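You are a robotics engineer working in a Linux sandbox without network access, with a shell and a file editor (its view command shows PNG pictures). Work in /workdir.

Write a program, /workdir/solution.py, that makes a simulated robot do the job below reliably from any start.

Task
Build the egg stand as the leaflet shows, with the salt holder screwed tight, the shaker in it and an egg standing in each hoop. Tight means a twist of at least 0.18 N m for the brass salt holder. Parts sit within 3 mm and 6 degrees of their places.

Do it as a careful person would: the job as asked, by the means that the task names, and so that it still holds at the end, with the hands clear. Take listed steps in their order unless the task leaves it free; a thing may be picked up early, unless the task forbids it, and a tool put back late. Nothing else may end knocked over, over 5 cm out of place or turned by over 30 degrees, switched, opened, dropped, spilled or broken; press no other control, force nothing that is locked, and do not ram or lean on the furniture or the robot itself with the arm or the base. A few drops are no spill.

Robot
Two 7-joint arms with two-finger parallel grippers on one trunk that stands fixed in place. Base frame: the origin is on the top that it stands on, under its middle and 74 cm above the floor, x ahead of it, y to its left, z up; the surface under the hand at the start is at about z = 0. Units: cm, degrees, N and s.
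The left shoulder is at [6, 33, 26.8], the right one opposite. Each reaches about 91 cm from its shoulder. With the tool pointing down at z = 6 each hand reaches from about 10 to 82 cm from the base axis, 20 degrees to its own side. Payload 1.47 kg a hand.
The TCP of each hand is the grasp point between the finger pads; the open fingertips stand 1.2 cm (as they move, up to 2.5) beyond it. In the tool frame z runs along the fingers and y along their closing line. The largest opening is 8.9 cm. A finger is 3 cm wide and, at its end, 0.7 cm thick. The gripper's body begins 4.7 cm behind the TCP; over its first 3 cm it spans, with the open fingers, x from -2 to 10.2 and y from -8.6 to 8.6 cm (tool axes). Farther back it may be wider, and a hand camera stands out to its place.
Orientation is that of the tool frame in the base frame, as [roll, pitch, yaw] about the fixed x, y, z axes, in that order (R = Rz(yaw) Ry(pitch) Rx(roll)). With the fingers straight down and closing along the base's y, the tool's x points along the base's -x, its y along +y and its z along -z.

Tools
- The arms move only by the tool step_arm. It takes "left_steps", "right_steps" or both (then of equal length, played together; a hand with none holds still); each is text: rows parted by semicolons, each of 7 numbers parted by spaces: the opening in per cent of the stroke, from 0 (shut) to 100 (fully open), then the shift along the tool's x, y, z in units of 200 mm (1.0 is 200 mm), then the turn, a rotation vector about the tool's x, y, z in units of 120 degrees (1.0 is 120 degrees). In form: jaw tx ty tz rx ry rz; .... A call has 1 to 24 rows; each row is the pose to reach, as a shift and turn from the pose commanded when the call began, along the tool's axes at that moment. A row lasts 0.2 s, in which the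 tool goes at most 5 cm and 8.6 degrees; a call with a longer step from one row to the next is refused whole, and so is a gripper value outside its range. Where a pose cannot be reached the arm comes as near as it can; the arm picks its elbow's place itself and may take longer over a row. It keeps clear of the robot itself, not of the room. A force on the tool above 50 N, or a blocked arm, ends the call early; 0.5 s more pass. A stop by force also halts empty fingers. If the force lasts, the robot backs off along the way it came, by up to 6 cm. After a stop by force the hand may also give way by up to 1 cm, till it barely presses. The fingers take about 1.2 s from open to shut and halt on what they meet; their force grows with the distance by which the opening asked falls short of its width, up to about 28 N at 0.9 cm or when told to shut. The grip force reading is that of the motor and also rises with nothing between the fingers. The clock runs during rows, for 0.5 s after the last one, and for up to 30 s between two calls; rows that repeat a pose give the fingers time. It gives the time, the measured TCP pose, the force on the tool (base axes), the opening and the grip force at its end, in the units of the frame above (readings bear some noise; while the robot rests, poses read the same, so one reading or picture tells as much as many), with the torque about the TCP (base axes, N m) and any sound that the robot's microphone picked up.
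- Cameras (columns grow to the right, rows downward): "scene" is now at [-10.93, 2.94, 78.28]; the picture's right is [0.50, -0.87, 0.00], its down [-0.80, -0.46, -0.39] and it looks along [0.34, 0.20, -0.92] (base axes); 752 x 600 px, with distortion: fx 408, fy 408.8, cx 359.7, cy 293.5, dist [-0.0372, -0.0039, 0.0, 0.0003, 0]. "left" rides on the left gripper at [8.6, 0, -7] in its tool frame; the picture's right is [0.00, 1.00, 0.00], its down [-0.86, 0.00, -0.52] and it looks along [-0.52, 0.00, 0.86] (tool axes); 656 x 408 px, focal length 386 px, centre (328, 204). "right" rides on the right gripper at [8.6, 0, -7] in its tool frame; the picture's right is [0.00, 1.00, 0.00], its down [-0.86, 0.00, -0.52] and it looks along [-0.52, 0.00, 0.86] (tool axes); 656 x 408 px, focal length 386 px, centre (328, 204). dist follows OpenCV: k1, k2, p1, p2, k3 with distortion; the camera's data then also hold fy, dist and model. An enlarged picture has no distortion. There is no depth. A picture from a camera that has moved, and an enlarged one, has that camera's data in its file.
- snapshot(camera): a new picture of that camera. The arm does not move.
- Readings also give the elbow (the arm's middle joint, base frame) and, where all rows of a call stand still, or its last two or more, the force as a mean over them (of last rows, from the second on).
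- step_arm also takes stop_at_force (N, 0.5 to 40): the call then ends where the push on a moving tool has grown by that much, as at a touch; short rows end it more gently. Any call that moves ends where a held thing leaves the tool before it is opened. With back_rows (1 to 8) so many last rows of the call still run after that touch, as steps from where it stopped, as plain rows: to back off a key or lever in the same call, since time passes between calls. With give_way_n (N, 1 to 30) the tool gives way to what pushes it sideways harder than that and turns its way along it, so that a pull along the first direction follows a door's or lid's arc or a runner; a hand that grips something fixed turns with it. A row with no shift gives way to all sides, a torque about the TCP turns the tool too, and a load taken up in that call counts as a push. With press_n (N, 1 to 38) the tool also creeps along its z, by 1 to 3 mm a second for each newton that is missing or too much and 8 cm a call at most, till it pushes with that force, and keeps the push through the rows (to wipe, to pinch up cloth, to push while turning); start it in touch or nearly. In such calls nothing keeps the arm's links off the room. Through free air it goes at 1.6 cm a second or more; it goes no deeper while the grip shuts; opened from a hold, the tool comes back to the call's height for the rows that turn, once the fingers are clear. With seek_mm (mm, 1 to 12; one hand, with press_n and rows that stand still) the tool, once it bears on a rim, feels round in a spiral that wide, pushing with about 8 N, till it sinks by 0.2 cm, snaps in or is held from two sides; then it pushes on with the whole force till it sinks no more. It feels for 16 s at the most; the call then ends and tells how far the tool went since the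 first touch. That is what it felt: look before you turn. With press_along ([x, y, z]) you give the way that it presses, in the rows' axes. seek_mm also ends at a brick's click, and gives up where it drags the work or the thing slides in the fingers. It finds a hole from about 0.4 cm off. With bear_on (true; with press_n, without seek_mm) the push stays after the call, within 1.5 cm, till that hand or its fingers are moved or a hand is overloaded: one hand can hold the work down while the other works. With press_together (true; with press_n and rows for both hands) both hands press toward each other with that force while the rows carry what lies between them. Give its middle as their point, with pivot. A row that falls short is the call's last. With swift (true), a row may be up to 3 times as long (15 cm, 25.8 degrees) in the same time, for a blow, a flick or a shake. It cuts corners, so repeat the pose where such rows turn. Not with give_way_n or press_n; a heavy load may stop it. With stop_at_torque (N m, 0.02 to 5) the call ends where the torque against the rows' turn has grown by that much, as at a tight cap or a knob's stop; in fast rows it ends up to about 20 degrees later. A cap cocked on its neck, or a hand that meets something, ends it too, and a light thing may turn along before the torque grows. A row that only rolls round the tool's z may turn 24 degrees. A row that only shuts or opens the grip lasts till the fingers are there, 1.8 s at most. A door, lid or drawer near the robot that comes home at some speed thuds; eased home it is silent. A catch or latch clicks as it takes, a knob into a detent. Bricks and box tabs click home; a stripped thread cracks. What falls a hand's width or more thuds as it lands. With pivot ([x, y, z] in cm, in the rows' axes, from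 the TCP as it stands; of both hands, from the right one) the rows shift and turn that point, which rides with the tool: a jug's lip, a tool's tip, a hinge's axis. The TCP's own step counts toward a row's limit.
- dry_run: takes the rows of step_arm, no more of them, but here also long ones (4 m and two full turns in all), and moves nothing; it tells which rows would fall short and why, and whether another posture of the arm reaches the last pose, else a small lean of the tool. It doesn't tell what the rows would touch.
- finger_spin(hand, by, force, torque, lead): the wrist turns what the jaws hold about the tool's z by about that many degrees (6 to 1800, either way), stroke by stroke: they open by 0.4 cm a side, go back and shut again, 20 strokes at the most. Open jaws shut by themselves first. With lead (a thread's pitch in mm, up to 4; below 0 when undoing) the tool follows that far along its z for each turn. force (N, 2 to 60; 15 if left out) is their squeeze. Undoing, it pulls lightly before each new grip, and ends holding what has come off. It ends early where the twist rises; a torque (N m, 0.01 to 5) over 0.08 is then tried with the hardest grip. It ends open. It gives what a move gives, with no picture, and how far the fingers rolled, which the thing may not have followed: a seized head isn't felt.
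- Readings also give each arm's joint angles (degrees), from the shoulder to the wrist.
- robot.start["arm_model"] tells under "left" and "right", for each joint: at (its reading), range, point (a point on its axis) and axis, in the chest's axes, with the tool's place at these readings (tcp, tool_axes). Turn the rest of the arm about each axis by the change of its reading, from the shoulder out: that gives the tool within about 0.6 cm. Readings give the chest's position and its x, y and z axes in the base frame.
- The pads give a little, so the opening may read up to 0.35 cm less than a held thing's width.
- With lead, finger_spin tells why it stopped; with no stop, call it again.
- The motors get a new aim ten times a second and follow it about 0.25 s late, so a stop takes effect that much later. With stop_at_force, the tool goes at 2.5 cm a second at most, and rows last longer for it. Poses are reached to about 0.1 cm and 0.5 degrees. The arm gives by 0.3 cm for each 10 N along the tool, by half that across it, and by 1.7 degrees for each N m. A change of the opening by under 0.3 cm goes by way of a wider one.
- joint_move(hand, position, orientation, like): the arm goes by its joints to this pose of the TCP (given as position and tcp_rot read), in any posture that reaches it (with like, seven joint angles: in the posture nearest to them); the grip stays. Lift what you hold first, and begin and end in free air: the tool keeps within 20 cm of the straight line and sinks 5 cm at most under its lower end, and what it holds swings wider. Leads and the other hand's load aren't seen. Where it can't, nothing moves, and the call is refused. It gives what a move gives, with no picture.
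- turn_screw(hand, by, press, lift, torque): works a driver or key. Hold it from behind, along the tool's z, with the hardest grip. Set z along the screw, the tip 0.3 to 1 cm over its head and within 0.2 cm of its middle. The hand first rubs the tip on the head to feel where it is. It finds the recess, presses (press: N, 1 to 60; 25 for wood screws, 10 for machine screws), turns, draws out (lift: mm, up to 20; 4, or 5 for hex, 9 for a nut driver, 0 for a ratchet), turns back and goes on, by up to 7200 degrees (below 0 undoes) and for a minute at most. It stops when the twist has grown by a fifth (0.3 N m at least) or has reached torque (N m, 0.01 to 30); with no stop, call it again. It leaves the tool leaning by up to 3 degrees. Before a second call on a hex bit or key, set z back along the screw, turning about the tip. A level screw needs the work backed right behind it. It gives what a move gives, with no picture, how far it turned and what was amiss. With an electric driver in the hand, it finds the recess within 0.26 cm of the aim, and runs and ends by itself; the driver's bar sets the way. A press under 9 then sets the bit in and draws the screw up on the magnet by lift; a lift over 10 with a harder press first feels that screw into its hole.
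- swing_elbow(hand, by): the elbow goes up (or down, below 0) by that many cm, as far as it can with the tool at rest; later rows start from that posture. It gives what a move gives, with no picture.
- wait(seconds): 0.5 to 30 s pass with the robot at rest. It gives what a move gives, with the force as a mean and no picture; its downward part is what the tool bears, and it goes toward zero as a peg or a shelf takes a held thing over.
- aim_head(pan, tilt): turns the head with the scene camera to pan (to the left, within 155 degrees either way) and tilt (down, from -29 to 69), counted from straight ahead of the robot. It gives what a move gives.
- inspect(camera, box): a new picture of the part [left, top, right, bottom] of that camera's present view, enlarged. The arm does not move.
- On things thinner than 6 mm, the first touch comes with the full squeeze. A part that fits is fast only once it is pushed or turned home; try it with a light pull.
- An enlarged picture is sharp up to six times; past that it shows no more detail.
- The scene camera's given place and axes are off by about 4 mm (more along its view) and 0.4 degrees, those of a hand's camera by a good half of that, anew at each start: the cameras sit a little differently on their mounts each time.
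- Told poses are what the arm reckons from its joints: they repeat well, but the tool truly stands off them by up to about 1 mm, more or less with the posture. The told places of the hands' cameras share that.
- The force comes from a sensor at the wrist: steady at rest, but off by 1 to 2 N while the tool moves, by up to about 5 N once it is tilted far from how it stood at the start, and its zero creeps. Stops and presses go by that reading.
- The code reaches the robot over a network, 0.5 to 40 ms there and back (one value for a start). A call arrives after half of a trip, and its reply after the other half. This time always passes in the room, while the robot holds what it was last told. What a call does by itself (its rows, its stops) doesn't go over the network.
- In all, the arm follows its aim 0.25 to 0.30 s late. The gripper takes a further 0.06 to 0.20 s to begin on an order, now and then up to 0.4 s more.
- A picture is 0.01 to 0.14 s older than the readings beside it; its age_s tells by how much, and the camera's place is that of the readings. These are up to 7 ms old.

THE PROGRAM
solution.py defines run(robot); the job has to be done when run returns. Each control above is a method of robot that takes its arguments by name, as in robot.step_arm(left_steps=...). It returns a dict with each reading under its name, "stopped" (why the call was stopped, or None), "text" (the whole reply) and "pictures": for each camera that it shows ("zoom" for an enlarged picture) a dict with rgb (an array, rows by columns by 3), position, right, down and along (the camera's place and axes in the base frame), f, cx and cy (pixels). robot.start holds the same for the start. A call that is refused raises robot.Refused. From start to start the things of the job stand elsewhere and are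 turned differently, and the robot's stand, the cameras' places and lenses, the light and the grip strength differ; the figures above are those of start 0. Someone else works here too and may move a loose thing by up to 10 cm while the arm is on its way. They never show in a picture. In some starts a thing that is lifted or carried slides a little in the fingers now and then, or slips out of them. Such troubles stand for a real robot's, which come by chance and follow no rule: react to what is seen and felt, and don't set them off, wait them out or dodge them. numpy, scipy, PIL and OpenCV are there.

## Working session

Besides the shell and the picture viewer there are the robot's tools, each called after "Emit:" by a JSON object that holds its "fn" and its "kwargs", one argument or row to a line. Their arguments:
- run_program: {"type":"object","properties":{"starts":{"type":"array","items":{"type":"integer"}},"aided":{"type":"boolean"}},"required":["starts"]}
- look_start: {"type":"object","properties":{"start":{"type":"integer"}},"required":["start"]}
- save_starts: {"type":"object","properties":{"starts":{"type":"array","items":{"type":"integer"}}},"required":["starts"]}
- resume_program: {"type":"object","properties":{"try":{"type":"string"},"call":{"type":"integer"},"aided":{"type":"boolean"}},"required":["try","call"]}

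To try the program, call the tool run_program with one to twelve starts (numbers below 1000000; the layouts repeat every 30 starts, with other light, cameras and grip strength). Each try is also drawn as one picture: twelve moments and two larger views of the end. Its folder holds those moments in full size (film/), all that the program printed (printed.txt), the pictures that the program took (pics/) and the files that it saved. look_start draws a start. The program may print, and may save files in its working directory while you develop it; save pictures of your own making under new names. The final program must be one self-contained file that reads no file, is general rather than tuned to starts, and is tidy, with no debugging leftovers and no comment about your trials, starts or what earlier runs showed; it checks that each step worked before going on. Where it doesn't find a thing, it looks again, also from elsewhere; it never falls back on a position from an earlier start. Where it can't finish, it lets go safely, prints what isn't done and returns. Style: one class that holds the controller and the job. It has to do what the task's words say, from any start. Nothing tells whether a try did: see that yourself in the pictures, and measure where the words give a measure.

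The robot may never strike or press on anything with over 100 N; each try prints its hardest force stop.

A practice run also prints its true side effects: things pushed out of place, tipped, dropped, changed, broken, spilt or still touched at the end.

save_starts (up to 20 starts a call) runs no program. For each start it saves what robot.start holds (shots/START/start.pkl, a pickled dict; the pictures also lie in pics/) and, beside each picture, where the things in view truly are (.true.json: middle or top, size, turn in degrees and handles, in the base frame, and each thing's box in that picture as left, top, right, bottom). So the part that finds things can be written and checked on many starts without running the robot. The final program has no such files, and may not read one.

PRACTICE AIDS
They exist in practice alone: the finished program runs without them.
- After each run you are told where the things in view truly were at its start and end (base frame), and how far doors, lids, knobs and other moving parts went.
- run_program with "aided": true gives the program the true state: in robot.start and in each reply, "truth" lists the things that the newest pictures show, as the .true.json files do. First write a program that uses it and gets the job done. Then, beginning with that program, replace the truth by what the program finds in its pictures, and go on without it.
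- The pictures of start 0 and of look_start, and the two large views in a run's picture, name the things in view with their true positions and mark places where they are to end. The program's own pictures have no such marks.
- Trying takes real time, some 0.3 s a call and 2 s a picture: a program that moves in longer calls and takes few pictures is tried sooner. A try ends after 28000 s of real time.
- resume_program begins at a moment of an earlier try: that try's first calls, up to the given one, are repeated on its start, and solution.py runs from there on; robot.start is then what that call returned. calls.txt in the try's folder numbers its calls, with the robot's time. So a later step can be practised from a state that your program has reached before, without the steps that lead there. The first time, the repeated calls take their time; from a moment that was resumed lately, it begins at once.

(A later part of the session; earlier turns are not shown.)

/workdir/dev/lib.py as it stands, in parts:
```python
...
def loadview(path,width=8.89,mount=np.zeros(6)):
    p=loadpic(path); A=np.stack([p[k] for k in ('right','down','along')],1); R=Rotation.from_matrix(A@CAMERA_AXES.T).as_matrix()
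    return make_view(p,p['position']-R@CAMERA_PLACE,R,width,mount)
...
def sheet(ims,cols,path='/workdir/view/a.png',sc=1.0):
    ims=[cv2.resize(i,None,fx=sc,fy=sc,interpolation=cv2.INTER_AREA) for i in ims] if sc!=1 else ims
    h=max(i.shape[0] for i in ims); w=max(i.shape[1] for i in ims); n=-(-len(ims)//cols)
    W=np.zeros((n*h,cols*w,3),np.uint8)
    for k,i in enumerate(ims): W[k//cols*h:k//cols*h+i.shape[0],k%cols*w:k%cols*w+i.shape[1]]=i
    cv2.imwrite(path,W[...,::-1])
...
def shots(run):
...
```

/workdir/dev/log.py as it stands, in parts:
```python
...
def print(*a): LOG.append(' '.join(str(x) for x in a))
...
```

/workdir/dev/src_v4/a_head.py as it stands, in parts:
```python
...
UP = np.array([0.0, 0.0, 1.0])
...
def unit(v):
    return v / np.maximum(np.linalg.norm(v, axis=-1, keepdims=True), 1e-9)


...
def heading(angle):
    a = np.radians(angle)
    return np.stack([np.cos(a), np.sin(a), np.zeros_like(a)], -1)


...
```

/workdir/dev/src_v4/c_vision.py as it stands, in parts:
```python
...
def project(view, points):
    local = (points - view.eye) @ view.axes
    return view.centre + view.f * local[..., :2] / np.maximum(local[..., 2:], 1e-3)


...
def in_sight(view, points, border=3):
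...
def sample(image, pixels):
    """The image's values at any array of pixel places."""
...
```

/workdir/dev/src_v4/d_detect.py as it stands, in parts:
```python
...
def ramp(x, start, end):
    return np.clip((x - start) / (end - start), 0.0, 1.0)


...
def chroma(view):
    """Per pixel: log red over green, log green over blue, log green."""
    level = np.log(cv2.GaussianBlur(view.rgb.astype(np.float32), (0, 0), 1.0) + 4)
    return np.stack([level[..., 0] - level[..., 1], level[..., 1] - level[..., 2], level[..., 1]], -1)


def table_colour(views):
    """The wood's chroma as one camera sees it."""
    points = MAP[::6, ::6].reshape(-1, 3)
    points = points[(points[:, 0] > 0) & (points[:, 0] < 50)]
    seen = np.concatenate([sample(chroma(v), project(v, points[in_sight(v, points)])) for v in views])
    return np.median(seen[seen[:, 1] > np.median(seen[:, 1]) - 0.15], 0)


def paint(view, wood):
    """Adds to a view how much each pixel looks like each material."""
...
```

```bash
cd /workdir && cat src/b_shapes.py; cat dev/drop_sim.py; cat dev/lib.py; cat dev/log.py
```

```text
# ---------------------------------------------------------------- the parts' shapes

def lathe(profile, creases, at=(0.0, 0.0, 0.0)):
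    """A turned body. The profile (radius, height) runs from its underside over the outside
    to its top; creases lists the corners that show as an edge from any side."""
    profile = np.array(profile, float)
    cell = 0.02
    solid = np.zeros((int(profile[:, 1].max() / cell) + 8, int(profile[:, 0].max() / cell) + 8), np.uint8)
    cv2.fillPoly(solid, [np.round(profile / cell).astype(np.int32) + [0, 3]], 1)
    solid = cv2.erode(solid, np.ones((3, 3), np.uint8))
    return Record(profile=profile, creases=list(creases), solid=solid > 0, cell=cell, at=np.array(at, float),
                  extent=float(np.hypot(2 * profile[:, 0].max(), profile[:, 1].max())))


def stem_body(h):
    return lathe([(0.44, 0.1), (0.54, 0), (1.2, 0), (1.2, 0.3), (1.05, 0.65), (1.05, h - 0.65), (1.2, h - 0.3),
                  (1.2, h), (0.54, h), (0.44, h - 0.1), (0.44, h - 0.2)], creases=(0, 2, 7, 9))


def egg_body():
    t = np.linspace(0.0, math.pi, 41)
    radius = 2.2 * np.sin(t) * (1 + 0.075 * np.cos(t))
    return lathe(np.stack([radius, 2.85 * (1 - np.cos(t))], 1), creases=())


ROD_TOP = 12.87
HOLDER_ON_NECK = (55.8, 1.92)   # the lean and the middle's height of a holder that rests on its neck and its cup
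HOOP_CIRCLE, HOOP_INNER, HOOP_OUTER, HOOP_HEIGHT = 6.2, 1.725, 2.255, 0.4
HOOP_PLACES = HOOP_CIRCLE * heading(np.arange(6) * 60.0)
HOOPS = [lathe([(HOOP_INNER, 0), (HOOP_OUTER, 0), (HOOP_OUTER, HOOP_HEIGHT), (HOOP_INNER, HOOP_HEIGHT)],
               creases=(2, 3), at=place) for place in HOOP_PLACES]

# A part's frame has its origin in the middle of its underside and z along its axis.
PARTS = {
    "foot": Record(radius=6.75, height=ROD_TOP, bodies=[
        lathe([(0, 0), (6.75, 0), (6.75, 0.6), (1.2, 2.1), (0, 2.1)], creases=(2,)),
        lathe([(0, 2.1), (0.4, 2.1), (0.4, 12.7), (0.3, ROD_TOP), (0, ROD_TOP)], creases=(3,))]),
    "brass stem": Record(radius=1.2, height=3.4, bodies=[stem_body(3.4)]),
    "carrier": Record(radius=8.45, height=1.8, bodies=HOOPS + [
        lathe([(0.44, 0), (1.3, 0), (1.3, 1.8), (0.54, 1.8), (0.44, 1.7), (0.44, 1.6)], creases=(2, 4))]),
    "black stem": Record(radius=1.2, height=4.6, bodies=[stem_body(4.6)]),
    "holder": Record(radius=2.05, height=3.6, bodies=[
        lathe([(0.4, 0), (1.1, 0), (1.1, 1.4), (2.05, 1.4), (2.05, 3.6), (1.845, 3.6), (1.845, 1.7), (0, 1.7),
               (0, 1.0), (0.4, 1.0)], creases=(0, 1, 3, 4, 5))]),
    "shaker": Record(radius=1.6, height=6.3, bodies=[
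        lathe([(0, 0), (1.5, 0), (1.6, 0.15), (1.6, 4.4), (1.48, 4.77), (1.48, 5.58), (0.7, 6.28), (0, 6.28)],
              creases=(1, 4, 5))]),
    "egg": Record(radius=2.2, height=5.7, bodies=[egg_body()]),
}


def is_inside(body, points):
    points = points - body.at
    row = np.round(points[..., 2] / body.cell).astype(int) + 3
    col = np.round(np.hypot(points[..., 0], points[..., 1]) / body.cell).astype(int)
    return body.solid[row.clip(0, body.solid.shape[0] - 1), col.clip(0, body.solid.shape[1] - 1)]


def body_edges(body, eye, gap):
    """Points about gap apart on the outline and creases of a body, with the edges' directions."""
    eye = eye - body.at
    far, facing = max(math.hypot(eye[0], eye[1]), 1e-6), math.atan2(eye[1], eye[0])
    r, h = body.profile.T
    dr, dh = np.diff(r), np.diff(h)
    points, along = [], []
    for i in np.flatnonzero(r > 0.05):
        phi = np.linspace(0, 2 * math.pi, max(12, int(2 * math.pi * r[i] / gap)), endpoint=False)
        if i not in body.creases:
            if not 0 < i < len(r) - 1:
                continue
            lit = [dh[k] * (far * np.cos(phi - facing) - r[i]) - dr[k] * (eye[2] - h[i]) > 0 for k in (i - 1, i)]
            phi = phi[lit[0] != lit[1]]
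        points.append(np.stack([r[i] * np.cos(phi), r[i] * np.sin(phi), np.full(len(phi), h[i])], 1))
        along.append(np.stack([-np.sin(phi), np.cos(phi), np.zeros(len(phi))], 1))
        if i not in body.creases and not body.creases:
            normal = np.stack([np.cos(phi) * (dh[i - 1] + dh[i]), np.sin(phi) * (dh[i - 1] + dh[i]),
                               np.full(len(phi), -dr[i - 1] - dr[i])], 1)
            along[-1] = unit(np.cross(normal, points[-1] - eye))
    for i in np.flatnonzero(np.abs(dh) > 1e-6):
        cosine = (r[i] + dr[i] / dh[i] * (eye[2] - h[i])) / far
        length = math.hypot(dr[i], dh[i])
        if abs(cosine) < 1:
            count = max(1, round(length / gap))
            t = (np.arange(count) + 0.5) / count
            for phi in facing + np.array([1, -1]) * math.acos(cosine):
                out = np.array([math.cos(phi), math.sin(phi), 0.0])
                line = np.outer(r[i] + t * dr[i], out) + np.outer(h[i] + t * dh[i], UP)
                points.append(line)
                along.append(unit(np.cross(out * dh[i] - UP * dr[i], line - eye)))
    return np.concatenate(points) + body.at, np.concatenate(along)


def part_edges(bodies, origin, axes, eye, gap):
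    """The edges of a part that are in sight from eye: points and directions in the base frame."""
    eye = axes.T @ (eye - origin)
    found = [body_edges(body, eye, gap) for body in bodies]
    points, along = (np.concatenate(column) for column in zip(*found))
    reach = max(body.extent for body in bodies)
    rays = points[:, None] + unit(eye - points)[:, None] * np.geomspace(0.08, reach, 40)[:, None]
    clear = ~np.any([is_inside(body, rays).any(1) for body in bodies], 0)
    return origin + points[clear] @ axes.T, along[clear] @ axes.T
exec(open('dev/plan_sim.py').read().split("def simulate")[0])
def case(s,T,i,where):
    rng=np.random.default_rng(1000*s+i+len(where)*37); b=setup(s,T); b.__class__=Sim; b.out=[]
    for a in b.arms: a.rest=b.now[a.name+'_joint angles']; a.parked=True; b.put_at(a,a.rest)
    kind=str(rng.choice(['brass stem','black stem','holder','shaker','egg','egg','egg']))
    for k in list(SPOTS)[:list(SPOTS).index(kind)]:
        b.loose=[t for t in b.loose if t.kind!=k]; b.fitted.append(Record(kind=k,origin=SPOTS[k][0],axes=np.eye(3)))
    if kind=='egg':
        for j in rng.permutation(6)[:rng.integers(6)]: b.fitted.append(Record(kind='egg',origin=SPOTS['egg'][j],axes=np.eye(3)))
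    b.loose=[t for t in b.loose if t.kind!=kind]
    for _ in range(300):
        c,r={'foot':(b.stand.origin,6.75-(kind=='egg')*0.6),'mast':(np.zeros(3),5.0),'base':(SHOULDERS[rng.integers(2)],6.4)}[where]
        a=rng.uniform(0,360); way=a+90+rng.normal(0,20)+180*rng.integers(2)
        p=c*[1,1,0]+heading(a)*(r+PARTS[kind].radius+0.1+(PARTS[kind].height/2-0.8*PARTS[kind].radius*(kind=='egg'))*abs(np.cos(np.radians(way-a))))
        t=resting_poses(kind,p,0.)[1]; A=turn(way*UP)@t.axes
        t=Record(kind=kind,axes=A,origin=middle_of(t)-A[:,2]*PARTS[kind].height/2,score=1.0,studied=True)
        cols=[c for o in b.loose for c in thing_columns(o)] or [column((99,99),1,1)]; B=thing_balls(t)[None]
        if column_gap(B,cols)[0]>-0.1 and b.to_clutter[map_cell(p)]>2 and leaflet_gap(B,b.leaflet)[0]>0 and p[0]>(2 if where=='mast' else 6) and abs(p[1]-b.stand.origin[1])<50: break
    b.loose.append(t); out=b.out; out.append(f'{where} {kind} {p[0]:.0f},{p[1]:.0f} a{a:.0f}'); t0=time.process_time()
    for _ in range(9):
        try: p=b.choose(kind)
        except RuntimeError: out.append('NONE'); break
        arm=p.arm; b.park(b.other(arm)); b.now[arm.name+'_width']=p.opening
        if not b.travel(arm,p.posture,p.path[0],p.tool): b.shunned.append((arm.name,p.path[-1],p.tool)); continue
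        if p.held is None: p.thing.origin=p.thing.origin+SHOVE*unit(p.path[-1]-p.path[4]); out.append(f'shove{p.cost:.0f}'); continue
        arm.held=p.held; b.loose=[t for t in b.loose if t is not p.thing]; b.now[arm.name+'_width']=GRIPS[kind].width
        if grip_suits(p.held) and b.carry(arm,b.seats(kind)): out.append(f'DONE{p.cost:.0f}'); break
        way=b.carry(arm,b.table_seats(kind)); b.detours+=1
        if way is None: out.append('NOROOM'); break
        t=from_frame(arm.held,way[1][-1],b.pose(arm)[1]); arm.held=None; out.append(f'{"stand" if tilt_of(t)<20 else "lay"}{p.cost:.0f}')
        b.loose.append(Record(**vars(t),score=1.0,studied=True))
    print(s,i,' '.join(out),f'{time.process_time()-t0:.0f}s',flush=True)
for s,T in layouts():
    if s%2==int(sys.argv[1]):
        for where in sys.argv[3:]:
            for i in range(int(sys.argv[2])): case(s,T,i,where)
import glob,json,sys,pickle,os
src=''.join(open(f).read() for f in sorted(glob.glob('/workdir/src/[a-e]_*.py')))
exec(compile(src,'lib_src','exec'))
np.set_printoptions(precision=3,suppress=True,linewidth=170)
def loadpic(path):
    d=json.load(open(path[:-4]+'.json')); d={k:(np.array(v) if isinstance(v,list) else v) for k,v in d.items()}
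    d['rgb']=cv2.imread(path)[...,::-1].copy(); return d
def loadview(path,width=8.89,mount=np.zeros(6)):
    p=loadpic(path); A=np.stack([p[k] for k in ('right','down','along')],1); R=Rotation.from_matrix(A@CAMERA_AXES.T).as_matrix()
    return make_view(p,p['position']-R@CAMERA_PLACE,R,width,mount)
def draw(view,items,img=None,spacing=5):
    im=(255*(view.rgb/255)**0.75).astype(np.uint8).copy() if img is None else img
    for bodies,o,A in items:
        e=visible_edges(view,bodies,o,A,spacing)
        for u,v in e.pixels: cv2.circle(im,(int(round(u*8)),int(round(v*8))),6,(0,255,0),-1,cv2.LINE_AA,3)
    return im
def sheet(ims,cols,path='/workdir/view/a.png',sc=1.0):
    ims=[cv2.resize(i,None,fx=sc,fy=sc,interpolation=cv2.INTER_AREA) for i in ims] if sc!=1 else ims
    h=max(i.shape[0] for i in ims); w=max(i.shape[1] for i in ims); n=-(-len(ims)//cols)
    W=np.zeros((n*h,cols*w,3),np.uint8)
    for k,i in enumerate(ims): W[k//cols*h:k//cols*h+i.shape[0],k%cols*w:k%cols*w+i.shape[1]]=i
    cv2.imwrite(path,W[...,::-1])
NAMES={'egg stand foot':'foot','short brass stem':'brass stem','egg carrier':'carrier','long black stem':'black stem','brass salt holder':'holder','blue salt shaker':'shaker','boiled egg':'egg'}
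def surveys(pat='runs/*/survey.pkl'):
    for f in sorted(glob.glob('/workdir/'+pat)):
        d=pickle.load(open(f,'rb')); s=int(f.split('start')[-1].split('/')[0]); T=[]
        for t in d['truth']:
            if not any(u['name']==t['name'] and flat_distance(u['centre'],t['centre'])<1 for u in T): T.append(t)
        vs=[]
        for v in d['views']:
            w=make_view(v['pic'],np.array(v['tcp']),Rotation.from_euler('xyz',v['rot'],degrees=True).as_matrix(),8.89,np.zeros(6)); w.hand=v['hand']; w.q=v['q']; vs.append(w)
        yield s,vs,T,d
def shots(run):
    out=[]
    for d in pickle.load(open(glob.glob(f'/workdir/runs/{run}*/shots.pkl')[0],'rb')):
        v=make_view(d['pic'],d['tcp'],d['tool'],d['width'],d['mount']); v.d=Record(**d)
        for k in ('held','stand'):
            if d[k]: setattr(v.d,k,Record(**d[k]))
        v.d.fitted=[Record(**t) for t in d['fitted']]; v.d.loose=[Record(**t) for t in d['loose']]
        out.append(v)
    return out
def crop(view,items,at,rad,size=420,gamma=0.7,spacing=4):
    c=project(view,np.array(at,float)); r=rad*view.f/np.linalg.norm(at-view.eye); k=size/2/r
    M=np.array([[k,0,size/2-k*c[0]],[0,k,size/2-k*c[1]]])
    im=cv2.warpAffine((255*(view.rgb/255)**gamma).astype(np.uint8),M,(size,size),flags=cv2.INTER_CUBIC)
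    for bodies,o,A in items:
        e=visible_edges(view,bodies,o,A,spacing)
        for u,v in e.pixels@M[:,:2].T+M[:,2]: cv2.circle(im,(int(round(u*8)),int(round(v*8))),7,(0,255,0),-1,cv2.LINE_AA,3)
    return im
def thing_from(t):
    k=NAMES[t['name']]; A=turn(t['yaw']*UP)
    if t['tilt']>5: A=turn(t['yaw']*UP)@turn([0,t['tilt'],0.])
    off=t['tilt']>5 or t['centre'][2]>3.1 and k=='egg'
    return Record(kind=k,axes=A,origin=np.array(t['centre'])*[1,1,1 if off else 0]-(A[:,2]*PARTS[k].height/2 if off else 0))
def calibrated(only=()):
    for s,vs,T,d in surveys():
        if only and s not in only: continue
        path=f'/tmp/mount{s}.pkl'
        if os.path.exists(path): M=pickle.load(open(path,'rb'))
        else:
            th=[thing_from(t) for t in T if t['name'] in NAMES and t['tilt']<5]
            B=[Record(**{**vars(b),'at':t.origin+t.axes@b.at}) for t in th for b in PARTS[t.kind].bodies]; M={}
            for h in HANDS:
                M[h]=np.zeros(6)
                for reach in (1.0,0.4): fit_shape([v for v in vs if v.hand==h],B,np.zeros(3),np.eye(3),[0.03]*3+[0]*3,reach,mount=M[h])
            pickle.dump(M,open(path,'wb'))
        for h in HANDS:
            w=table_colour([v for v in vs if v.hand==h])
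            for v in vs:
                if v.hand==h: paint(v,w); set_mount(v,M[h])
        yield s,vs,T,d


# ======== development wrapper
import pickle, time, traceback, copy
np.set_printoptions(precision=2, suppress=True, linewidth=200)
NAMES={'egg stand foot':'foot','short brass stem':'brass stem','egg carrier':'carrier','long black stem':'black stem','brass salt holder':'holder','blue salt shaker':'shaker','boiled egg':'egg'}
import builtins
LOG=[]
def print(*a): LOG.append(' '.join(str(x) for x in a))
def brief(t): return None if t is None else dict(kind=t.kind,origin=np.array(t.origin),axes=np.array(t.axes))
class Spy:
    def __init__(s,robot): s.r=robot; s.start=robot.start; s.Refused=robot.Refused; s.truth=None; s.pic=None; s.n=0; s.all={}; s.last=dict(robot.start)
    def __getattr__(s,name):
        def f(**kw):
            s.n+=1
            try: r=getattr(s.r,name)(**kw)
            except s.Refused as e: print(s.n,'REFUSED',name,e,np.round(kw.get('like',0)),np.round(kw.get('position',0)),'from',s.last.get(kw.get('hand','left')+'_joint angles'),s.last.get(kw.get('hand','left')+'_position')); raise
            s.last.update(r)
            if name in('snapshot','inspect'):
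                s.truth=r.get('truth'); s.pic=list(r['pictures'].values())[0]
                for t in s.truth or []: s.all[(t['name'],tuple(t['centre']))]=t
            elif name=='dry_run':
                if 'fall short' in r['text']: print(s.n,'DRY',r['text'][:300])
            else:
                h=s.h=kw.get('hand') or ('left' if 'left_steps' in kw else 'right' if 'right_steps' in kw else s.h)
                lim={k:v for k,v in kw.items() if k not in('hand','left_steps','right_steps','position','orientation','like')}
                if name!='joint_move' or r['stopped']:
                    print(f"   {s.n} t{r['time']:.0f} {name} {h[0]} {lim or ''} p{r[h+'_position']} F{r.get(h+'_mean force') or r[h+'_force']} M{r[h+'_moment']} w{r[h+'_width']} g{r[h+'_finger_force']} {(r['stopped'] or '')[:95]}")
                if name=='joint_move':
                    d=np.abs(np.array(r[h+'_joint angles'])-kw['like']).max()
                    if d>8 and abs(kw['like'][1])>8: print(s.n,'POSTURE',np.round(kw['like']),r[h+'_joint angles'])
                extra=[l for l in r['text'].split('\n') if not l.startswith(('left_','right_','time','chest','head','truth','['))and l.strip()]
                if extra and (name not in('step_arm','joint_move') or any('sound' in l or ' hear' in l for l in extra)): print('      >',' | '.join(extra)[:500])
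            return r
        return f
class Dev(EggStandBuilder):
    shots=[]
    def picture(s,arm,*a,**k):
        v=super().picture(arm,*a,**k)
        import sys
        s.shots.append(dict(n=s.robot.n,by=sys._getframe(1).f_code.co_name,pic=s.robot.pic,tcp=v.tcp,tool=v.tool,width=v.width,hand=arm.name,mount=arm.mount.copy(),wood=arm.wood,
            truth=s.robot.truth,held=brief(arm.held),stand=brief(s.stand),fitted=[brief(t) for t in s.fitted],loose=[brief(t) for t in s.loose],leaflet=s.leaflet and vars(s.leaflet)))
        return v
    def versus(s,thing):
        m=middle_of(thing); T=[t for t in s.robot.truth or [] if NAMES.get(t['name'])==thing.kind]
        out=f'{thing.kind} {m} tilt {tilt_of(thing):.1f}'
        if not T: return out
        t=min(T,key=lambda t:np.linalg.norm(m-t['centre'])); return out+f" err {m-t['centre']} truetilt {t['tilt']}"
    def calibrate(s,arm):
        r=super().calibrate(arm); print('calib',arm.name,arm.mount,r,s.versus(s.stand)); return r
    def sight(s,view,plan):
        try: r=super().sight(view,plan)
        except RuntimeError: print('SIGHT refuted',s.versus(plan.thing)); raise
        t=plan.thing; print('sight',r,s.versus(t),f'sup {t.support:.2f} score {t.score:.2f}'); return r
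    def study(s,thing):
        super().study(thing); print('STUDY',s.versus(thing),f'score {thing.score:.2f}')
    def check_grip(s,arm,view):
        b=copy.deepcopy(arm.held); r=super().check_grip(arm,view)
        if arm.held is not None: print('grip',s.versus(from_frame(arm.held,view.tcp,view.tool)),'moved',middle_of(arm.held)-middle_of(b),f'turned {angle_between(arm.held.axes[:,2],b.axes[:,2]):.1f}',r)
        return r
    def check_height(s,arm,view):
        b=copy.deepcopy(arm.held); super().check_height(arm,view); print('HEIGHT',s.versus(from_frame(arm.held,view.tcp,view.tool)),'moved',middle_of(arm.held)-middle_of(b))
    def fit_stand(s,views,origin):
        r=super().fit_stand(views,origin); print('stand',s.versus(s.stand),f'yaw {bearing(s.stand.axes[:,0]):.1f}',r,[(t['name'][:9],t['tilt'],t['yaw']) for t in s.robot.truth or [] if NAMES.get(t['name']) in('foot','carrier') and flat_distance(t['centre'],s.stand.origin)<2]); return r
    def review(s,views,kind,spot):
        n=len(s.fitted); r=super().review(views,kind,spot); print('review' if len(s.fitted)>n else 'REVIEW-BAD',len(views),s.versus(r),f'sup {r.support:.2f} score {r.score:.2f}'); return r
    def choose(s,kind):
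        t=time.process_time(); plan=super().choose(kind); thing=plan.thing
        print(f'PICK {thing.kind} {thing.origin} {plan.arm.name} cost {plan.cost:.1f} tilt {np.degrees(np.arcsin(plan.tool[2,0])):.0f} yaw {bearing(plan.tool[:,1])-90:.0f} q {np.round(plan.posture)} cpu {time.process_time()-t:.1f} call {s.robot.n}')
        return plan
    def carry(s,arm,seats):
        r=super().carry(arm,seats); tool=s.pose(arm)[1]
        print('CARRY',r and r[0].place,'table' if seats[0].spot is None else '',f'tilt {np.degrees(np.arcsin(tool[2,0])):.0f} yaw {bearing(tool[:,1])-90:.0f} call {s.robot.n}'); return r
    def look_again(s,kind):
        print('LOOK AGAIN',s.doubt,'call',s.robot.n); super().look_again(kind)
    def find_way(s,arm,goal):
        r=super().find_way(arm,goal)
        if r is None: print('NO WAY',arm.name,s.reading(arm,'joint angles'),np.round(goal))
        return r
    def note_things(s,*a,**k):
        super().note_things(*a,**k)
        print('noted',' | '.join(f'{t.kind[:5]} {middle_of(t)[0]:.0f},{middle_of(t)[1]:.0f} {t.score:.2f}'+(f' t{tilt_of(t):.0f}' if tilt_of(t)>1 else '') for t in s.loose))
def run(robot):
    d=Dev(Spy(robot))
    try: d.build()
    except Exception: print(traceback.format_exc())
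    finally:
        builtins.print('\n'.join(l[:200] for l in LOG if l.startswith(('Setback','Giving','Not fitted','The ','Traceback')))[-900:])
        print('end t',d.now['time'],'cpu',time.process_time()); pickle.dump(d.shots,open('shots.pkl','wb')); open('log.txt','w').write('\n'.join(LOG)+'\n')
```

```bash
cd /workdir; cat src/g_job.py; cat dev/sabotage2.py; sed -n 1,45p dev/plan_sim.py
```

```text
# ---------------------------------------------------------------- the job

# The parts in the leaflet's order: where their undersides go, in the foot's frame, and the height they come in at.
SPOTS = {"brass stem": [2.2 * UP], "carrier": [5.6 * UP], "black stem": [7.4 * UP], "holder": [12.0 * UP],
         "shaker": [13.7 * UP], "egg": list(HOOP_PLACES + 4.85 * UP)}
ON_ROD = ("brass stem", "carrier", "black stem", "holder")
HOVER = {**dict.fromkeys(ON_ROD, ROD_TOP + 3.0), "shaker": 18.0, "egg": 11.5}
CHECK_HEIGHT = {**dict.fromkeys(ON_ROD, ROD_TOP + 0.6), "shaker": 16.2, "egg": 6.2}
THREADED, THREAD_START = ROD_TOP - 0.5, 12.65       # heights of an underside that is on the rod, and on its thread
THREAD_PITCH_MM, FIRST_TURN = 1.25, 110.0           # the first turn is made without letting go
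TIGHT = 0.28                                        # N m
TALL, CLUTTER = 27.0, 2.7                           # heights taken for unknown things far from the parts, and near
GIVE = 0.02                                         # cm that a seat is shifted for each N of sideways push
SURVEY_HEIGHT = 47.0
SURVEY = {"left": [(42, 48, -90), (12, 60, -90), (42, 18, -90), (18, 14, -60)],
          "right": [(18, -12, 60), (42, -6, 90), (40, -36, 90)]}
SWIVELS = np.array([0.0, 35.0, -35.0, 70.0, -70.0])
# Shifts of the tool (outward from its shoulder, sideways, up) by which a way may begin and end.
RETREATS = np.array([(0, 0, 5), (0, 0, 11), (0, 0, 18), (0, 0, 27), (8, 0, 3), (8, 0, 12), (-8, 0, 12), (-8, 0, 22),
                     (12, 0, 27), (-16, 0, 30)], float)
JOINT_SWEEP = np.array([0.6, 0.6, 0.4, 0.5, 0.2, 0.2, 0.1])


class EggStandBuilder:
    """Drives the two arms, one at a time, and builds the stand. A step that fails raises RuntimeError."""

    def __init__(self, robot):
        self.robot = robot
        self.now = dict(robot.start)
        chest = np.array(self.now["chest position"], float)
        self.arms = [Record(name=hand, chain=arm_chain(self.now["arm_model"][hand], chest), mount=np.zeros(6),
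                            wood=None, opening=FULL_OPENING, aim=None, held=None, unloaded=None, puts=0, way_out=[],
                            parked=False, rest=np.array(self.now[f"{hand}_joint angles"], float)) for hand in HANDS]
        self.leaflet = None
        self.stand = None
        self.stand_found = False    # whether the last look from around the stand showed it
        self.fitted = []        # parts on the stand, in the foot's frame
        self.loose = []         # parts still to be fitted
        self.tight = False
        self.doubt = None       # a place that needs another look
        self.lost = None        # the part that slipped out of a hand, where it did so
        self.refuted = []       # sightings that a close look did not bear out
        self.shunned = []       # tool poses that did not work out
        self.surveys = 0
        self.detours = 0        # times that the part in work was set down on the table
        self.tall = np.zeros(MAP.shape[:2], bool)
        self.to_tall = np.zeros(MAP.shape[:2])
        self.to_clutter = np.zeros(MAP.shape[:2])

    # ------------------------------------------------------------ moving

    def call(self, arm, control, **arguments):
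        """Uses one control of the robot and checks that nothing slipped; gives why it stopped early, or None."""
        reply = getattr(self.robot, control)(**arguments)
        self.now.update(reply)
        if arm.held is not None and self.reading(arm, "width") < arm.opening + 0.12:
            self.lost, arm.held, arm.aim = from_frame(arm.held, *self.pose(arm)), None, None
            self.doubt = self.lost.origin
            raise RuntimeError(f"the {self.lost.kind} slipped out of the fingers")
        return reply["stopped"]

    def reading(self, arm, name):
        return np.array(self.now[f"{arm.name}_{name}"], float)

    def pose(self, arm):
        axes = Rotation.from_euler("xyz", self.reading(arm, "tcp_rot"), degrees=True).as_matrix()
        return self.reading(arm, "position"), axes

    def felt(self, arm):
        """The force on a resting tool."""
        self.call(arm, "wait", seconds=0.5)
        return self.reading(arm, "mean force")

    def other(self, arm):
        return self.arms[arm is self.arms[0]]

    def aim(self, arm):
        """The pose last commanded, or the measured one where the arm did not get there."""
        tcp, tool = self.pose(arm)
        if arm.aim is None or np.linalg.norm(arm.aim[0] - tcp) > 0.5 or np.trace(arm.aim[1].T @ tool) < 2.998:
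            arm.aim = (tcp, tool)
        return arm.aim

    def rows(self, arm, places, tool, step):
        """Rows for straight moves through places, turning to tool on the first leg; and the pose of each."""
        start, axes = self.aim(arm)
        twist = np.zeros(3) if tool is None else Rotation.from_matrix(axes.T @ tool).as_rotvec(degrees=True)
        rows = [np.zeros(6)]
        for place in np.atleast_2d(places):
            leg = np.concatenate([axes.T @ (place - start), twist]) - rows[-1]
            count = max(1, math.ceil(max(np.linalg.norm(leg[:3]) / step, np.linalg.norm(leg[3:]) / 5)))
            rows += list(rows[-1] + np.linspace(0, leg, count + 1)[1:])
        jaw = 100 * arm.opening / FULL_OPENING
        texts = [" ".join(f"{v:.6f}" for v in (jaw, *row[:3] / 20, *row[3:] / 120)) for row in rows[1:]]
        return texts, [(start + axes @ row[:3], axes @ turn(row[3:])) for row in rows[1:]]

    def glide(self, arm, places, tool=None, step=2.0, **limits):
        """Moves in straight lines through places; tells whether it got there without a stop."""
        for place in np.atleast_2d(places):
            while True:
                rows, poses = self.rows(arm, place, tool, step)
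                stopped = self.call(arm, "step_arm", **{f"{arm.name}_steps": "; ".join(rows[:24])}, **limits)
                arm.aim = None if stopped else poses[:24][-1]
                if stopped or np.linalg.norm(self.pose(arm)[0] - arm.aim[0]) > 1.0:
                    return False
                if len(rows) <= 24:
                    break
        return True

    def set_jaws(self, arm, opening):
        arm.opening = min(opening, FULL_OPENING)
        row = f"{100 * arm.opening / FULL_OPENING:.5f} 0 0 0 0 0 0"
        self.call(arm, "step_arm", **{f"{arm.name}_steps": "; ".join([row] * 3)})

    def can_glide(self, arm, places, tool):
        rows = "; ".join(self.rows(arm, places, tool, 4.0)[0])
        return "fall short" not in self.robot.dry_run(**{f"{arm.name}_steps": rows})["text"]

    def withdraw(self, arm):
        """Goes back up the way that the hand came down."""
        while arm.way_out:
            if arm.way_out[0][2] > self.pose(arm)[0][2]:
                self.glide(arm, arm.way_out[0])
            del arm.way_out[0]

    # ------------------------------------------------------------ keeping clear

    def on_stand(self):
        return [from_frame(thing, self.stand.origin, self.stand.axes) for thing in self.fitted]

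    def things(self):
        return self.loose + ([] if self.stand is None else [self.stand] + self.on_stand())

    def room_gap(self, arm, balls, ignore=None):
        """Least distance from the balls of each pose to all that stands about, the other arm at rest included."""
        columns = robot_columns() + [c for thing in self.things() if thing is not ignore for c in thing_columns(thing)]
        gap = column_gap(balls, columns)
        if self.leaflet is not None:
            gap = np.minimum(gap, leaflet_gap(balls, self.leaflet) - 1.0)
        cells, z, radius = map_cell(balls), balls[..., 2], balls[..., 3]
        tall = np.hypot(self.to_tall[cells], (z - TALL).clip(0)) - radius
        low = np.minimum(np.hypot(self.to_clutter[cells], (z - CLUTTER).clip(0)), z - 0.3) - radius
        low = np.where(radius > 0.9, low, 99.0)     # the fingers may go in among low things
        tcp, tool, joints, _ = forward(self.other(arm).chain, self.other(arm).rest)
        other_arm = np.concatenate([link_balls(joints), placed(BODY_BALLS[8:], tcp, tool)], 1)
        return np.min([gap, tall.min(1), low.min(1), gap_between(balls, other_arm) - 2.0], 0)

    def arm_gap(self, arm, postures):
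        """Least distance from the links to the room, and from the hand to its own upper arm."""
        tcp, tool, joints, _ = forward(arm.chain, postures)
        links = link_balls(joints)
        own = gap_between(np.concatenate([placed(BODY_BALLS[8:], tcp, tool), links[:, -1:]], 1), links[:, :3])
        return np.minimum(self.room_gap(arm, links[:, 3:]), own)

    def rate(self, arm, paths, tools, opening, ignore=None):
        """The cost of each straight path of the tool (inf if it can't be done), and the best posture to begin it."""
        count, stops = paths.shape[:2]
        balls = placed(hand_balls(opening), paths.reshape(-1, 3), np.repeat(tools, stops, 0))
        gap = self.room_gap(arm, balls, ignore).reshape(count, stops).min(1)
        costs, postures = np.full(count, np.inf), np.zeros((count, 7))
        free = np.flatnonzero(gap > 0.0)
        if len(free) == 0:
            return costs, postures
        index, swivel = np.repeat(free, len(SWIVELS)), np.tile(SWIVELS, len(free))
        first, good = postures_for(arm.chain, paths[index, 0], tools[index], swivel)
        last, also = inverse(arm.chain, paths[index, -1], tools[index], first, rounds=10)
        link_gap = np.minimum(self.arm_gap(arm, first), self.arm_gap(arm, last))
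        room = np.minimum(joint_room(arm.chain, first), joint_room(arm.chain, last))
        stretch = np.maximum(first[:, 3], last[:, 3])
        cost = (0.5 / (gap[index].clip(0, 2.0) + 0.1) + ramp(link_gap, 5.0, 0.0) + 2 * ramp(room, 25.0, 3.0)
                + 2 * ramp(stretch, 135.0, 165.0) + np.abs(swivel) / 140
                + np.abs(first - self.reading(arm, "joint angles")).max(1) / 900)
        cost[~good | ~also | (link_gap < 0.0) | (room < 3.0) | (np.abs(last - first).max(1) > 60.0)] = np.inf
        best = cost.reshape(-1, len(SWIVELS)).argmin(1) + len(SWIVELS) * np.arange(len(free))
        costs[free], postures[free] = cost[best], first[best]
        for name, tcp, tool in self.shunned:
            near = (np.linalg.norm(paths[:, -1] - tcp, axis=1) < 3.0) & (np.einsum("nij,ij->n", tools, tool) > 2.85)
            costs += 3.0 * near * (name == arm.name)
        return costs, postures

    def way_is_clear(self, arm, way, widening=0.05):
        """Whether the arm keeps clear while its joints go evenly through these postures.

        The room asked for is that at the way's ends, and grows by widening for each cm from them.
        """
        legs = [np.linspace(a, b, 2 + int(np.abs(b - a) @ JOINT_SWEEP)) for a, b in zip(way, way[1:])]
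        postures = np.concatenate(legs)
        tcp, tool, _, _ = forward(arm.chain, postures)
        balls = hand_balls(float(self.reading(arm, "width")))
        if arm.held is not None:
            balls = np.concatenate([balls, thing_balls(arm.held)])
        balls = placed(balls, tcp, tool)
        gap = np.minimum(self.room_gap(arm, balls), self.arm_gap(arm, postures) + 1.0)
        gone = np.append(0.0, np.cumsum(np.linalg.norm(np.diff(balls[..., :3], axis=0), axis=-1).max(1)))
        wanted = np.minimum(min(gap[0], 1.5) + widening * gone, min(gap[-1], 1.5) + widening * (gone[-1] - gone))
        return bool(np.all(gap > np.minimum(wanted - 0.3, 2.0)))

    def retreats(self, arm, posture):
        """The clear ways of one step from a posture, each with its length, and that of no step."""
        vias, usable = shifted_postures(arm.chain, posture, RETREATS)
        return [(0.0, [])] + [(np.linalg.norm(shift), [via]) for shift, via in zip(RETREATS[usable], vias[usable])
                              if self.way_is_clear(arm, [posture, via])]

    def find_way(self, arm, goal):
        """Postures that lead to goal, as low and direct as is clear; None if there is no way."""
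        start = self.reading(arm, "joint angles")
        if self.way_is_clear(arm, [start, goal]):
            return [start, goal]
        ups, downs = (self.retreats(arm, posture) for posture in (start, goal))
        for _, vias in sorted(((a + b, up + down) for a, up in ups for b, down in downs), key=lambda way: way[0]):
            if self.way_is_clear(arm, [start, *vias, goal]):
                return [start, *vias, goal]
        return self.explore(arm, start, goal)

    def explore(self, arm, start, goal):
        """Grows ways from both ends by steps of chance, mostly upward, till two of them can be joined."""
        chance, trees = np.random.default_rng(len(self.shunned)), ([[start]], [[goal]])
        for _ in range(250):
            side = int(len(trees[0]) * chance.uniform(0.5, 2.0) > len(trees[1]))
            way = trees[side][chance.integers(len(trees[side]))]
            toward = (trees[1 - side][0][0] - way[-1]) * chance.uniform(0.0, 0.5, 7) * (len(way) > 1)
            shift = chance.uniform([-10.0, -10.0, 0.0], [10.0, 10.0, 16.0], (1, 3))
            (via,), (usable,) = shifted_postures(arm.chain, way[-1] + toward, shift)
            if usable and self.way_is_clear(arm, [*way, via], 0.015):
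                trees[side].append([*way, via])
                for rest in sorted(trees[1 - side], key=lambda rest: np.abs(rest[-1] - via) @ JOINT_SWEEP)[:2]:
                    whole = [*way, via, *rest[::-1]][::1 - 2 * side]
                    if self.way_is_clear(arm, [via, rest[-1]]) and self.way_is_clear(arm, whole, 0.015):
                        return whole
        return None

    def travel(self, arm, goal, tcp, tool):
        """Goes by the joints to a pose, in the posture goal; tells whether it got there."""
        way = self.find_way(arm, goal)
        if way is None:
            return False
        arm.parked = False
        legs = [np.linspace(a, b, 2 + int(np.abs(b - a)[:6].max() / 60))[1:] for a, b in zip(way, way[1:])]
        postures = np.concatenate(legs)
        places, frames, _, _ = forward(arm.chain, postures)
        places[-1], frames[-1] = tcp, tool
        for place, frame, posture in zip(places, frames, postures):
            try:
                if self.call(arm, "joint_move", hand=arm.name, position=place.tolist(), like=posture.tolist(),
                             orientation=Rotation.from_matrix(frame).as_euler("xyz", degrees=True).tolist()):
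                    arm.aim = None
                    return False
            except self.robot.Refused:
                return False
            arm.aim = (place, frame)
        return True

    def go_to_any(self, arm, tcps, tools, costs, postures):
        """Goes to the cheapest of some rated poses that it can; gives its index, or None if none is reached."""
        costs = costs.copy()
        for _ in range(5):
            best = int(np.argmin(costs))
            if not np.isfinite(costs[best]):
                break
            if self.travel(arm, postures[best], tcps[best], tools[best]):
                return best
            costs += 3.0 * (np.abs(postures - postures[best]).max(1) < 35.0)
            costs[best] = np.inf
        return None

    def reach_any(self, arm, tcps, tools, extra):
        """Goes to the handiest of some poses, each with an extra cost; gives its index, or None."""
        costs, postures = self.rate(arm, tcps[:, None], tools, float(self.reading(arm, "width")))
        return self.go_to_any(arm, tcps, tools, costs + extra, postures)

    def rise(self, arm):
        """Lifts a low hand straight up a little, if that way is clear; tells whether it did."""
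        tcp, tool = self.pose(arm)
        path = tcp + np.outer(np.linspace(2.0, 10.0, 5), UP)
        balls = placed(hand_balls(float(self.reading(arm, "width"))), path, np.tile(tool, (len(path), 1, 1)))
        clear = tcp[2] < TALL and self.room_gap(arm, balls).min() > 0.0
        return clear and self.glide(arm, path[-1], stop_at_force=10.0)

    def park(self, arm):
        """Takes an arm out of the way, high up at its own side."""
        if not arm.parked:
            side = SIDE[arm.name]
            places = np.array([[21.0, side * 75, 40.0], [26.0, side * 70, 44.0], [18.0, side * 68, 48.0]])
            tools = tool_axes(side * np.array([-20.0, -40.0, -90.0]))
            while self.reach_any(arm, places, tools, np.array([0, 2, 3])) is None:
                if not self.rise(arm):
                    raise RuntimeError(f"the {arm.name} arm finds no way out")
            arm.parked, arm.rest = True, self.reading(arm, "joint angles")
_Dev=Dev
class Dev(_Dev):
    dropped=None; rng=None; drops=0
    def put(s,arm):
        if s.rng is None: s.rng=np.random.default_rng(int(abs(s.stand.origin[0])*1e4)); s.dropped=set()
        kind=arm.held.kind; key=(kind,s.wanted(kind))
        if key not in s.dropped and s.drops<3:
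            s.dropped.add(key)
            if s.rng.uniform()<{'brass stem':.55,'carrier':.2,'black stem':.55,'holder':.45,'shaker':.7,'egg':.1}[kind]:
                tcp,tool=s.pose(arm); s.drops+=1
                s.glide(arm,tcp+1.0*UP,tool@turn(np.array([*s.rng.uniform(-9,9,2),0])))
                print('LOOK DROP',kind,s.pose(arm)[0],'stand',s.stand.origin[:2]); s.set_jaws(arm,FULL_OPENING)
        super().put(arm)
    def shove(s,arm,thing,path,tool):
        way=unit(path[-1]-path[4])
        print('LOOK SHOVE',s.versus(thing),'to',middle_of(thing)[:2]+SHOVE*way[:2],f'call {s.robot.n}')
        super().shove(arm,thing,path,tool)
exec(open('dev/plan_test.py').read().split("if __name__")[0])
class Sim(EggStandBuilder):
    def travel(s,arm,goal,tcp,tool):
        way=s.find_way(arm,goal)
        if way is None: s.out.append('noway'); return False
        arm.parked=False; s.put_at(arm,goal); return True
    def put_at(s,arm,q):
        tcp,tool,_,_=forward(arm.chain,q); s.now[arm.name+'_joint angles']=np.array(q); s.now[arm.name+'_position']=tcp[0]; s.now[arm.name+'_tcp_rot']=Rotation.from_matrix(tool[0]).as_euler('xyz',degrees=True)
    def survey(s): pass
def simulate(s,T,seed):
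    b=setup(s,T); b.__class__=Sim; b.out=out=[]; rng=np.random.default_rng(seed*100+s)
    for a in b.arms: a.rest=b.now[a.name+'_joint angles']; a.parked=True; b.put_at(a,a.rest)
    if seed:
        for _ in range(200):
            p=b.stand.origin+rng.uniform(5,10)*heading(rng.uniform(0,360))
            if all(flat_distance(p,t.origin)>7.5+PARTS[t.kind].radius for t in b.loose) and b.to_clutter[map_cell(p)]>7.5 and leaflet_gap(np.array([[[*p[:2],0.,7.5]]]),b.leaflet)[0]>0: b.stand.origin=p; break
    out.append(f'foot {b.stand.origin[0]:.0f},{b.stand.origin[1]:.0f}')
    for k in SPOTS:
        tries=0; b.detours=0
        while b.wanted(k) and any(t.kind==k for t in b.loose):
            tries+=1
            if tries>12: out.append('STUCK'); return out
            try: p=b.choose(k)
            except RuntimeError: out.append(f'{k[:5]}:NONE'); return out
            arm=p.arm; b.park(b.other(arm)); b.now[arm.name+'_width']=p.opening
            if not b.travel(arm,p.posture,p.path[0],p.tool): b.shunned.append((arm.name,p.path[-1],p.tool)); continue
            arm.held=p.held; b.loose=[t for t in b.loose if t is not p.thing]; b.now[arm.name+'_width']=GRIPS[k].width
            way=b.carry(arm,b.seats(k)) if grip_suits(p.held) else None
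            out.append(f'{k[:3]}{arm.name[0].upper()}{p.cost:.1f}')
            if way is None:
                way=b.carry(arm,b.table_seats(k)); out[-1]+='VIA'; b.detours+=1
                if way is None: out.append('NOROOM'); return out
                b.loose.append(Record(kind=k,origin=way[0].place,axes=p.thing.axes,score=1.0,studied=False))
            else: b.fitted.append(Record(kind=k,origin=way[0].spot,axes=np.eye(3))); tries=0; b.detours=0
            arm.held=None
    return out
seeds=[int(a) for a in sys.argv[1].split(',')]; only=[int(a) for a in sys.argv[2:]]
for s,T in layouts():
    if only and s not in only: continue
    for seed in seeds:
        t0=time.time(); o=simulate(s,T,seed); print(s,seed,f'{time.time()-t0:.0f}s',' '.join(o),flush=True)
```

```bash
cd /workdir && rm -f view/a.png; cat > dev/oncar.py <<'EOF'
exec(open('dev/lib.py').read())
P='runs/036_start364/pics/'
sv=[loadview(P+f'{n}_right.png') for n in ('025','028','030')]
wood=table_colour(sv)
vs=[loadview(P+f'{n}_right.png',width=2.6) for n in ('248','250','252')]
ims=[]
for v in vs:
    paint(v,wood)
    red,yellow,level=np.moveaxis(chroma(v)-wood.astype(np.float32),-1,0)
    for p in ([40.8,12.9,9.0],[34,8,1.0],[37,6,1.0],[37.7,11.1,10]):
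        u=project(v,np.array(p)).astype(int); print(p,red[u[1],u[0]].round(2),yellow[u[1],u[0]].round(2),level[u[1],u[0]].round(2))
    blue=ramp(red,-0.55,-0.75)
    ims+=[v.rgb]+[np.repeat((255*m).astype(np.uint8)[...,None],3,2) for m in (blue,v.colours['dark'],ramp(level,-0.8,-1.2))]
print(wood)
sheet(ims,4,sc=0.6)
EOF
python3 dev/oncar.py
```

```text
[40.8, 12.9, 9.0] -0.69 -0.64 -0.27
[34, 8, 1.0] 0.12 0.34 -0.26
[37, 6, 1.0] -0.2 -0.33 -0.87
[37.7, 11.1, 10] 0.04 0.21 -0.0
[40.8, 12.9, 9.0] -0.64 -0.65 -0.44
[34, 8, 1.0] -0.2 -0.36 -0.04
[37, 6, 1.0] -0.14 -0.28 -1.29
[37.7, 11.1, 10] 0.22 0.61 -0.45
[40.8, 12.9, 9.0] -0.68 -0.66 -0.34
[34, 8, 1.0] -0.21 -0.36 0.3
[37, 6, 1.0] -0.2 -0.37 -0.2
[37.7, 11.1, 10] 0.21 0.56 -0.49
[0.158 0.344 4.643]
```

View /workdir/view/a.png

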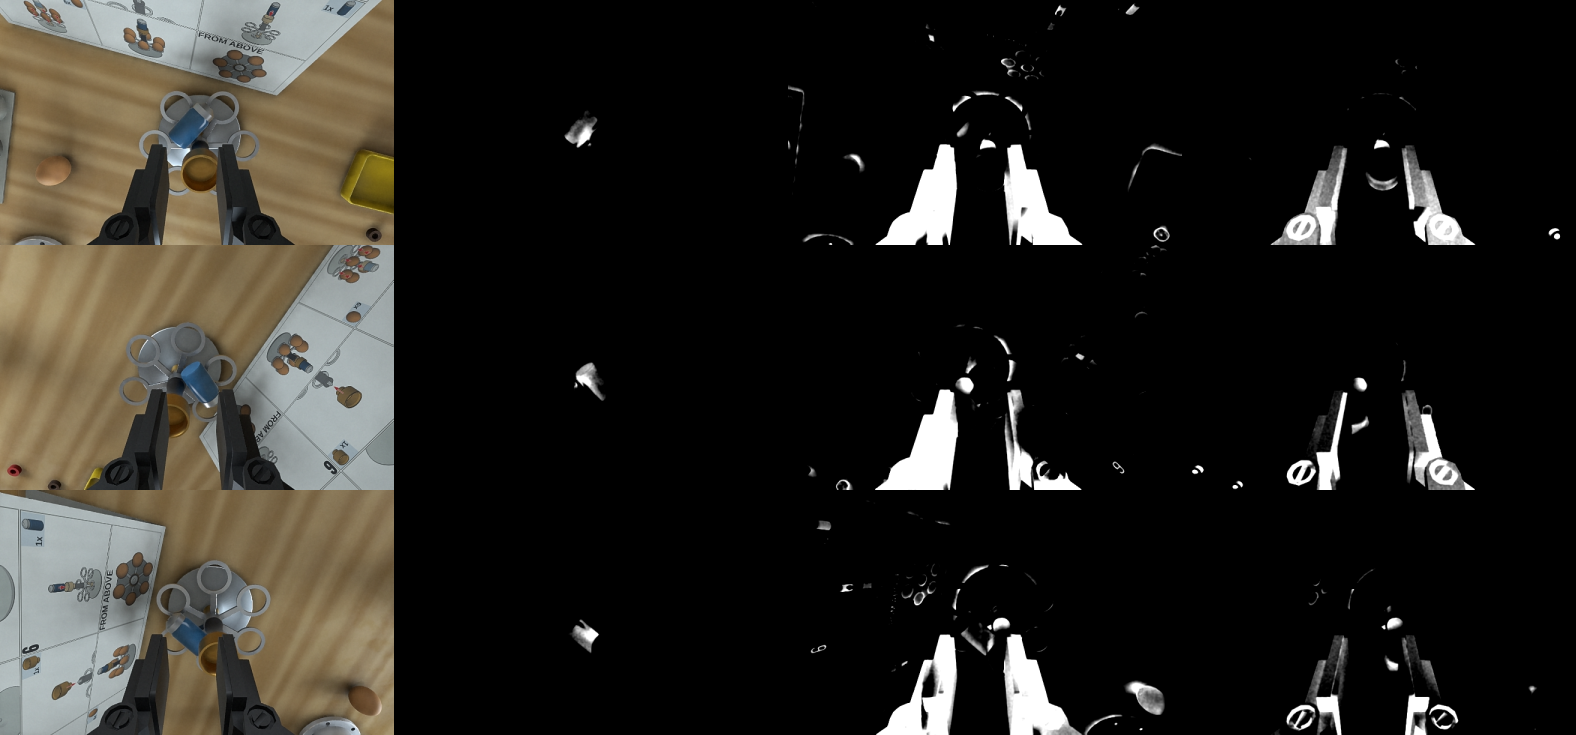

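```bash
cd /workdir && cat > dev/blue.py <<'EOF'
exec(open('dev/lib.py').read())
runs=sorted(glob.glob('runs/0[23]*/shots.pkl'))[-45:]
for f in runs:
    vs=shots(f.split('/')[1]); out=[]
    for v in vs:
        if v.d.by=='put' and v.d.held is None and [t.kind for t in v.d.fitted][-1:]==['holder'] or v.d.by=='views_of' : pass
    b=[];s=[]
    for v in vs:
        if v.d.wood is None or v.d.held is not None: continue
        kinds=[t.kind for t in v.d.fitted]
        if kinds[-1:]==['holder'] and v.d.by=='fetch':
            sh=[t for t in v.d.loose if t.kind=='shaker']
            if not sh: continue
            t=sh[0]; c=t.origin+t.axes[:,2]*2.0; p=c+1.5*unit(np.cross(t.axes[:,2],np.cross(v.eye-c,t.axes[:,2])))+np.outer(np.linspace(-1.5,1.5,7),t.axes[:,2])
            if in_sight(v,p).all(): b.append(np.median(sample(chroma(v)-v.d.wood.astype(np.float32),project(v,p)),0))
        if not kinds and v.d.stand is not None and v.d.by=='clear_picture':
            p=v.d.stand.origin+np.concatenate([r*heading(np.arange(0,360,10.))+z*UP for r,z in((3,1.6),(5,1.1))]); p=p[in_sight(v,p)]
            if len(p)>10: s.append(np.percentile(sample(chroma(v)-v.d.wood.astype(np.float32),project(v,p))[:,0],[3,50]))
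    print(f.split('/')[1],np.array(b[:1]),np.min(s,0) if s else '')
EOF
python3 dev/blue.py 2>&1 | tail -45
```

```text
023_start257 [[-0.269 -0.425 -0.341]] [-0.262 -0.211]
023_start258 [[-0.259 -0.403 -0.66 ]] [-0.277 -0.227]
023_start260 [[-0.196 -0.38   0.125]] [-0.277 -0.218]
023_start261 [[-0.132 -0.199 -0.882]] [-0.288 -0.224]
023_start263 [[-0.217 -0.374 -0.66 ]] [-0.26  -0.206]
023_start264 [[-0.376 -0.522 -0.643]] [-0.266 -0.206]
023_start265 [[-0.216 -0.408 -0.11 ]] [-0.282 -0.224]
023_start268 [[-0.214 -0.397 -0.624]] [-0.273 -0.225]
023_start269 [[-0.436 -0.51  -0.574]] [-0.282 -0.233]
025_start300 [[-0.198 -0.388  0.21 ]] [-0.267 -0.207]
025_start306 [[-0.47  -0.592 -0.136]] [-0.265 -0.203]
025_start307 [[-0.2   -0.322 -0.585]] [-0.268 -0.212]
025_start310 [[-0.417 -0.565 -0.062]] [-0.259 -0.2  ]
028_start120 [[-0.211 -0.343  0.015]] [-0.278 -0.221]
028_start124 [] [-0.272 -0.202]
028_start127 [] [-0.271 -0.213]
028_start130 [[-0.301 -0.445 -0.473]] [-0.257 -0.229]
028_start131 [] [-0.268 -0.221]
028_start137 [[-0.274 -0.419 -0.408]] [-0.269 -0.207]
030_start141 [] [-0.283 -0.232]
030_start143 [[-0.124 -0.282 -0.319]] [-0.266 -0.206]
030_start146 [[-0.292 -0.466 -0.372]] [-0.275 -0.22 ]
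030_start149 [[-0.356 -0.48  -0.531]] [-0.308 -0.215]
030_start150 [[-0.181 -0.306 -0.134]] [-0.269 -0.216]
030_start152 [[-0.217 -0.321 -0.761]] [-0.282 -0.223]
030_start158 [[-0.47  -0.497 -0.839]] [-0.265 -0.204]
030_start160 [[-0.482 -0.591  0.033]] [-0.252 -0.202]
031_start171 [[-0.185 -0.34  -0.851]] [-0.276 -0.221]
031_start176 [[-0.385 -0.517 -0.243]] [-0.282 -0.214]
031_start180 [] [-0.275 -0.225]
031_start185 [[-0.232 -0.386 -0.627]] [-0.274 -0.224]
031_start187 [[-0.147 -0.271 -0.851]] [-0.277 -0.227]
031_start189 [[-0.22  -0.387 -0.248]] [-0.284 -0.218]
031_start192 [[-0.245 -0.395 -0.626]] [-0.286 -0.224]
031_start194 [[-0.231 -0.402 -0.548]] [-0.291 -0.219]
031_start197 [[-0.307 -0.455 -0.582]] [-0.261 -0.205]
031_start198 [[-0.257 -0.408 -0.605]] [-0.278 -0.232]
033_start355 [[-0.446 -0.582 -0.176]] [-0.265 -0.204]
033_start357 [[-0.35  -0.472 -0.412]] [-0.281 -0.231]
035_start200 [[-0.201 -0.386  0.191]] [-0.281 -0.208]
035_start205 [[-0.285 -0.488  0.167]] [-0.293 -0.221]
035_start207 [[-0.276 -0.428 -0.455]] [-0.298 -0.231]
035_start209 [[-0.413 -0.502 -0.55 ]] [-0.305 -0.223]
035_start212 [[-0.242 -0.417 -0.34 ]] [-0.277 -0.203]
035_start224 [[-0.182 -0.283 -0.639]] [-0.267 -0.224]
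```

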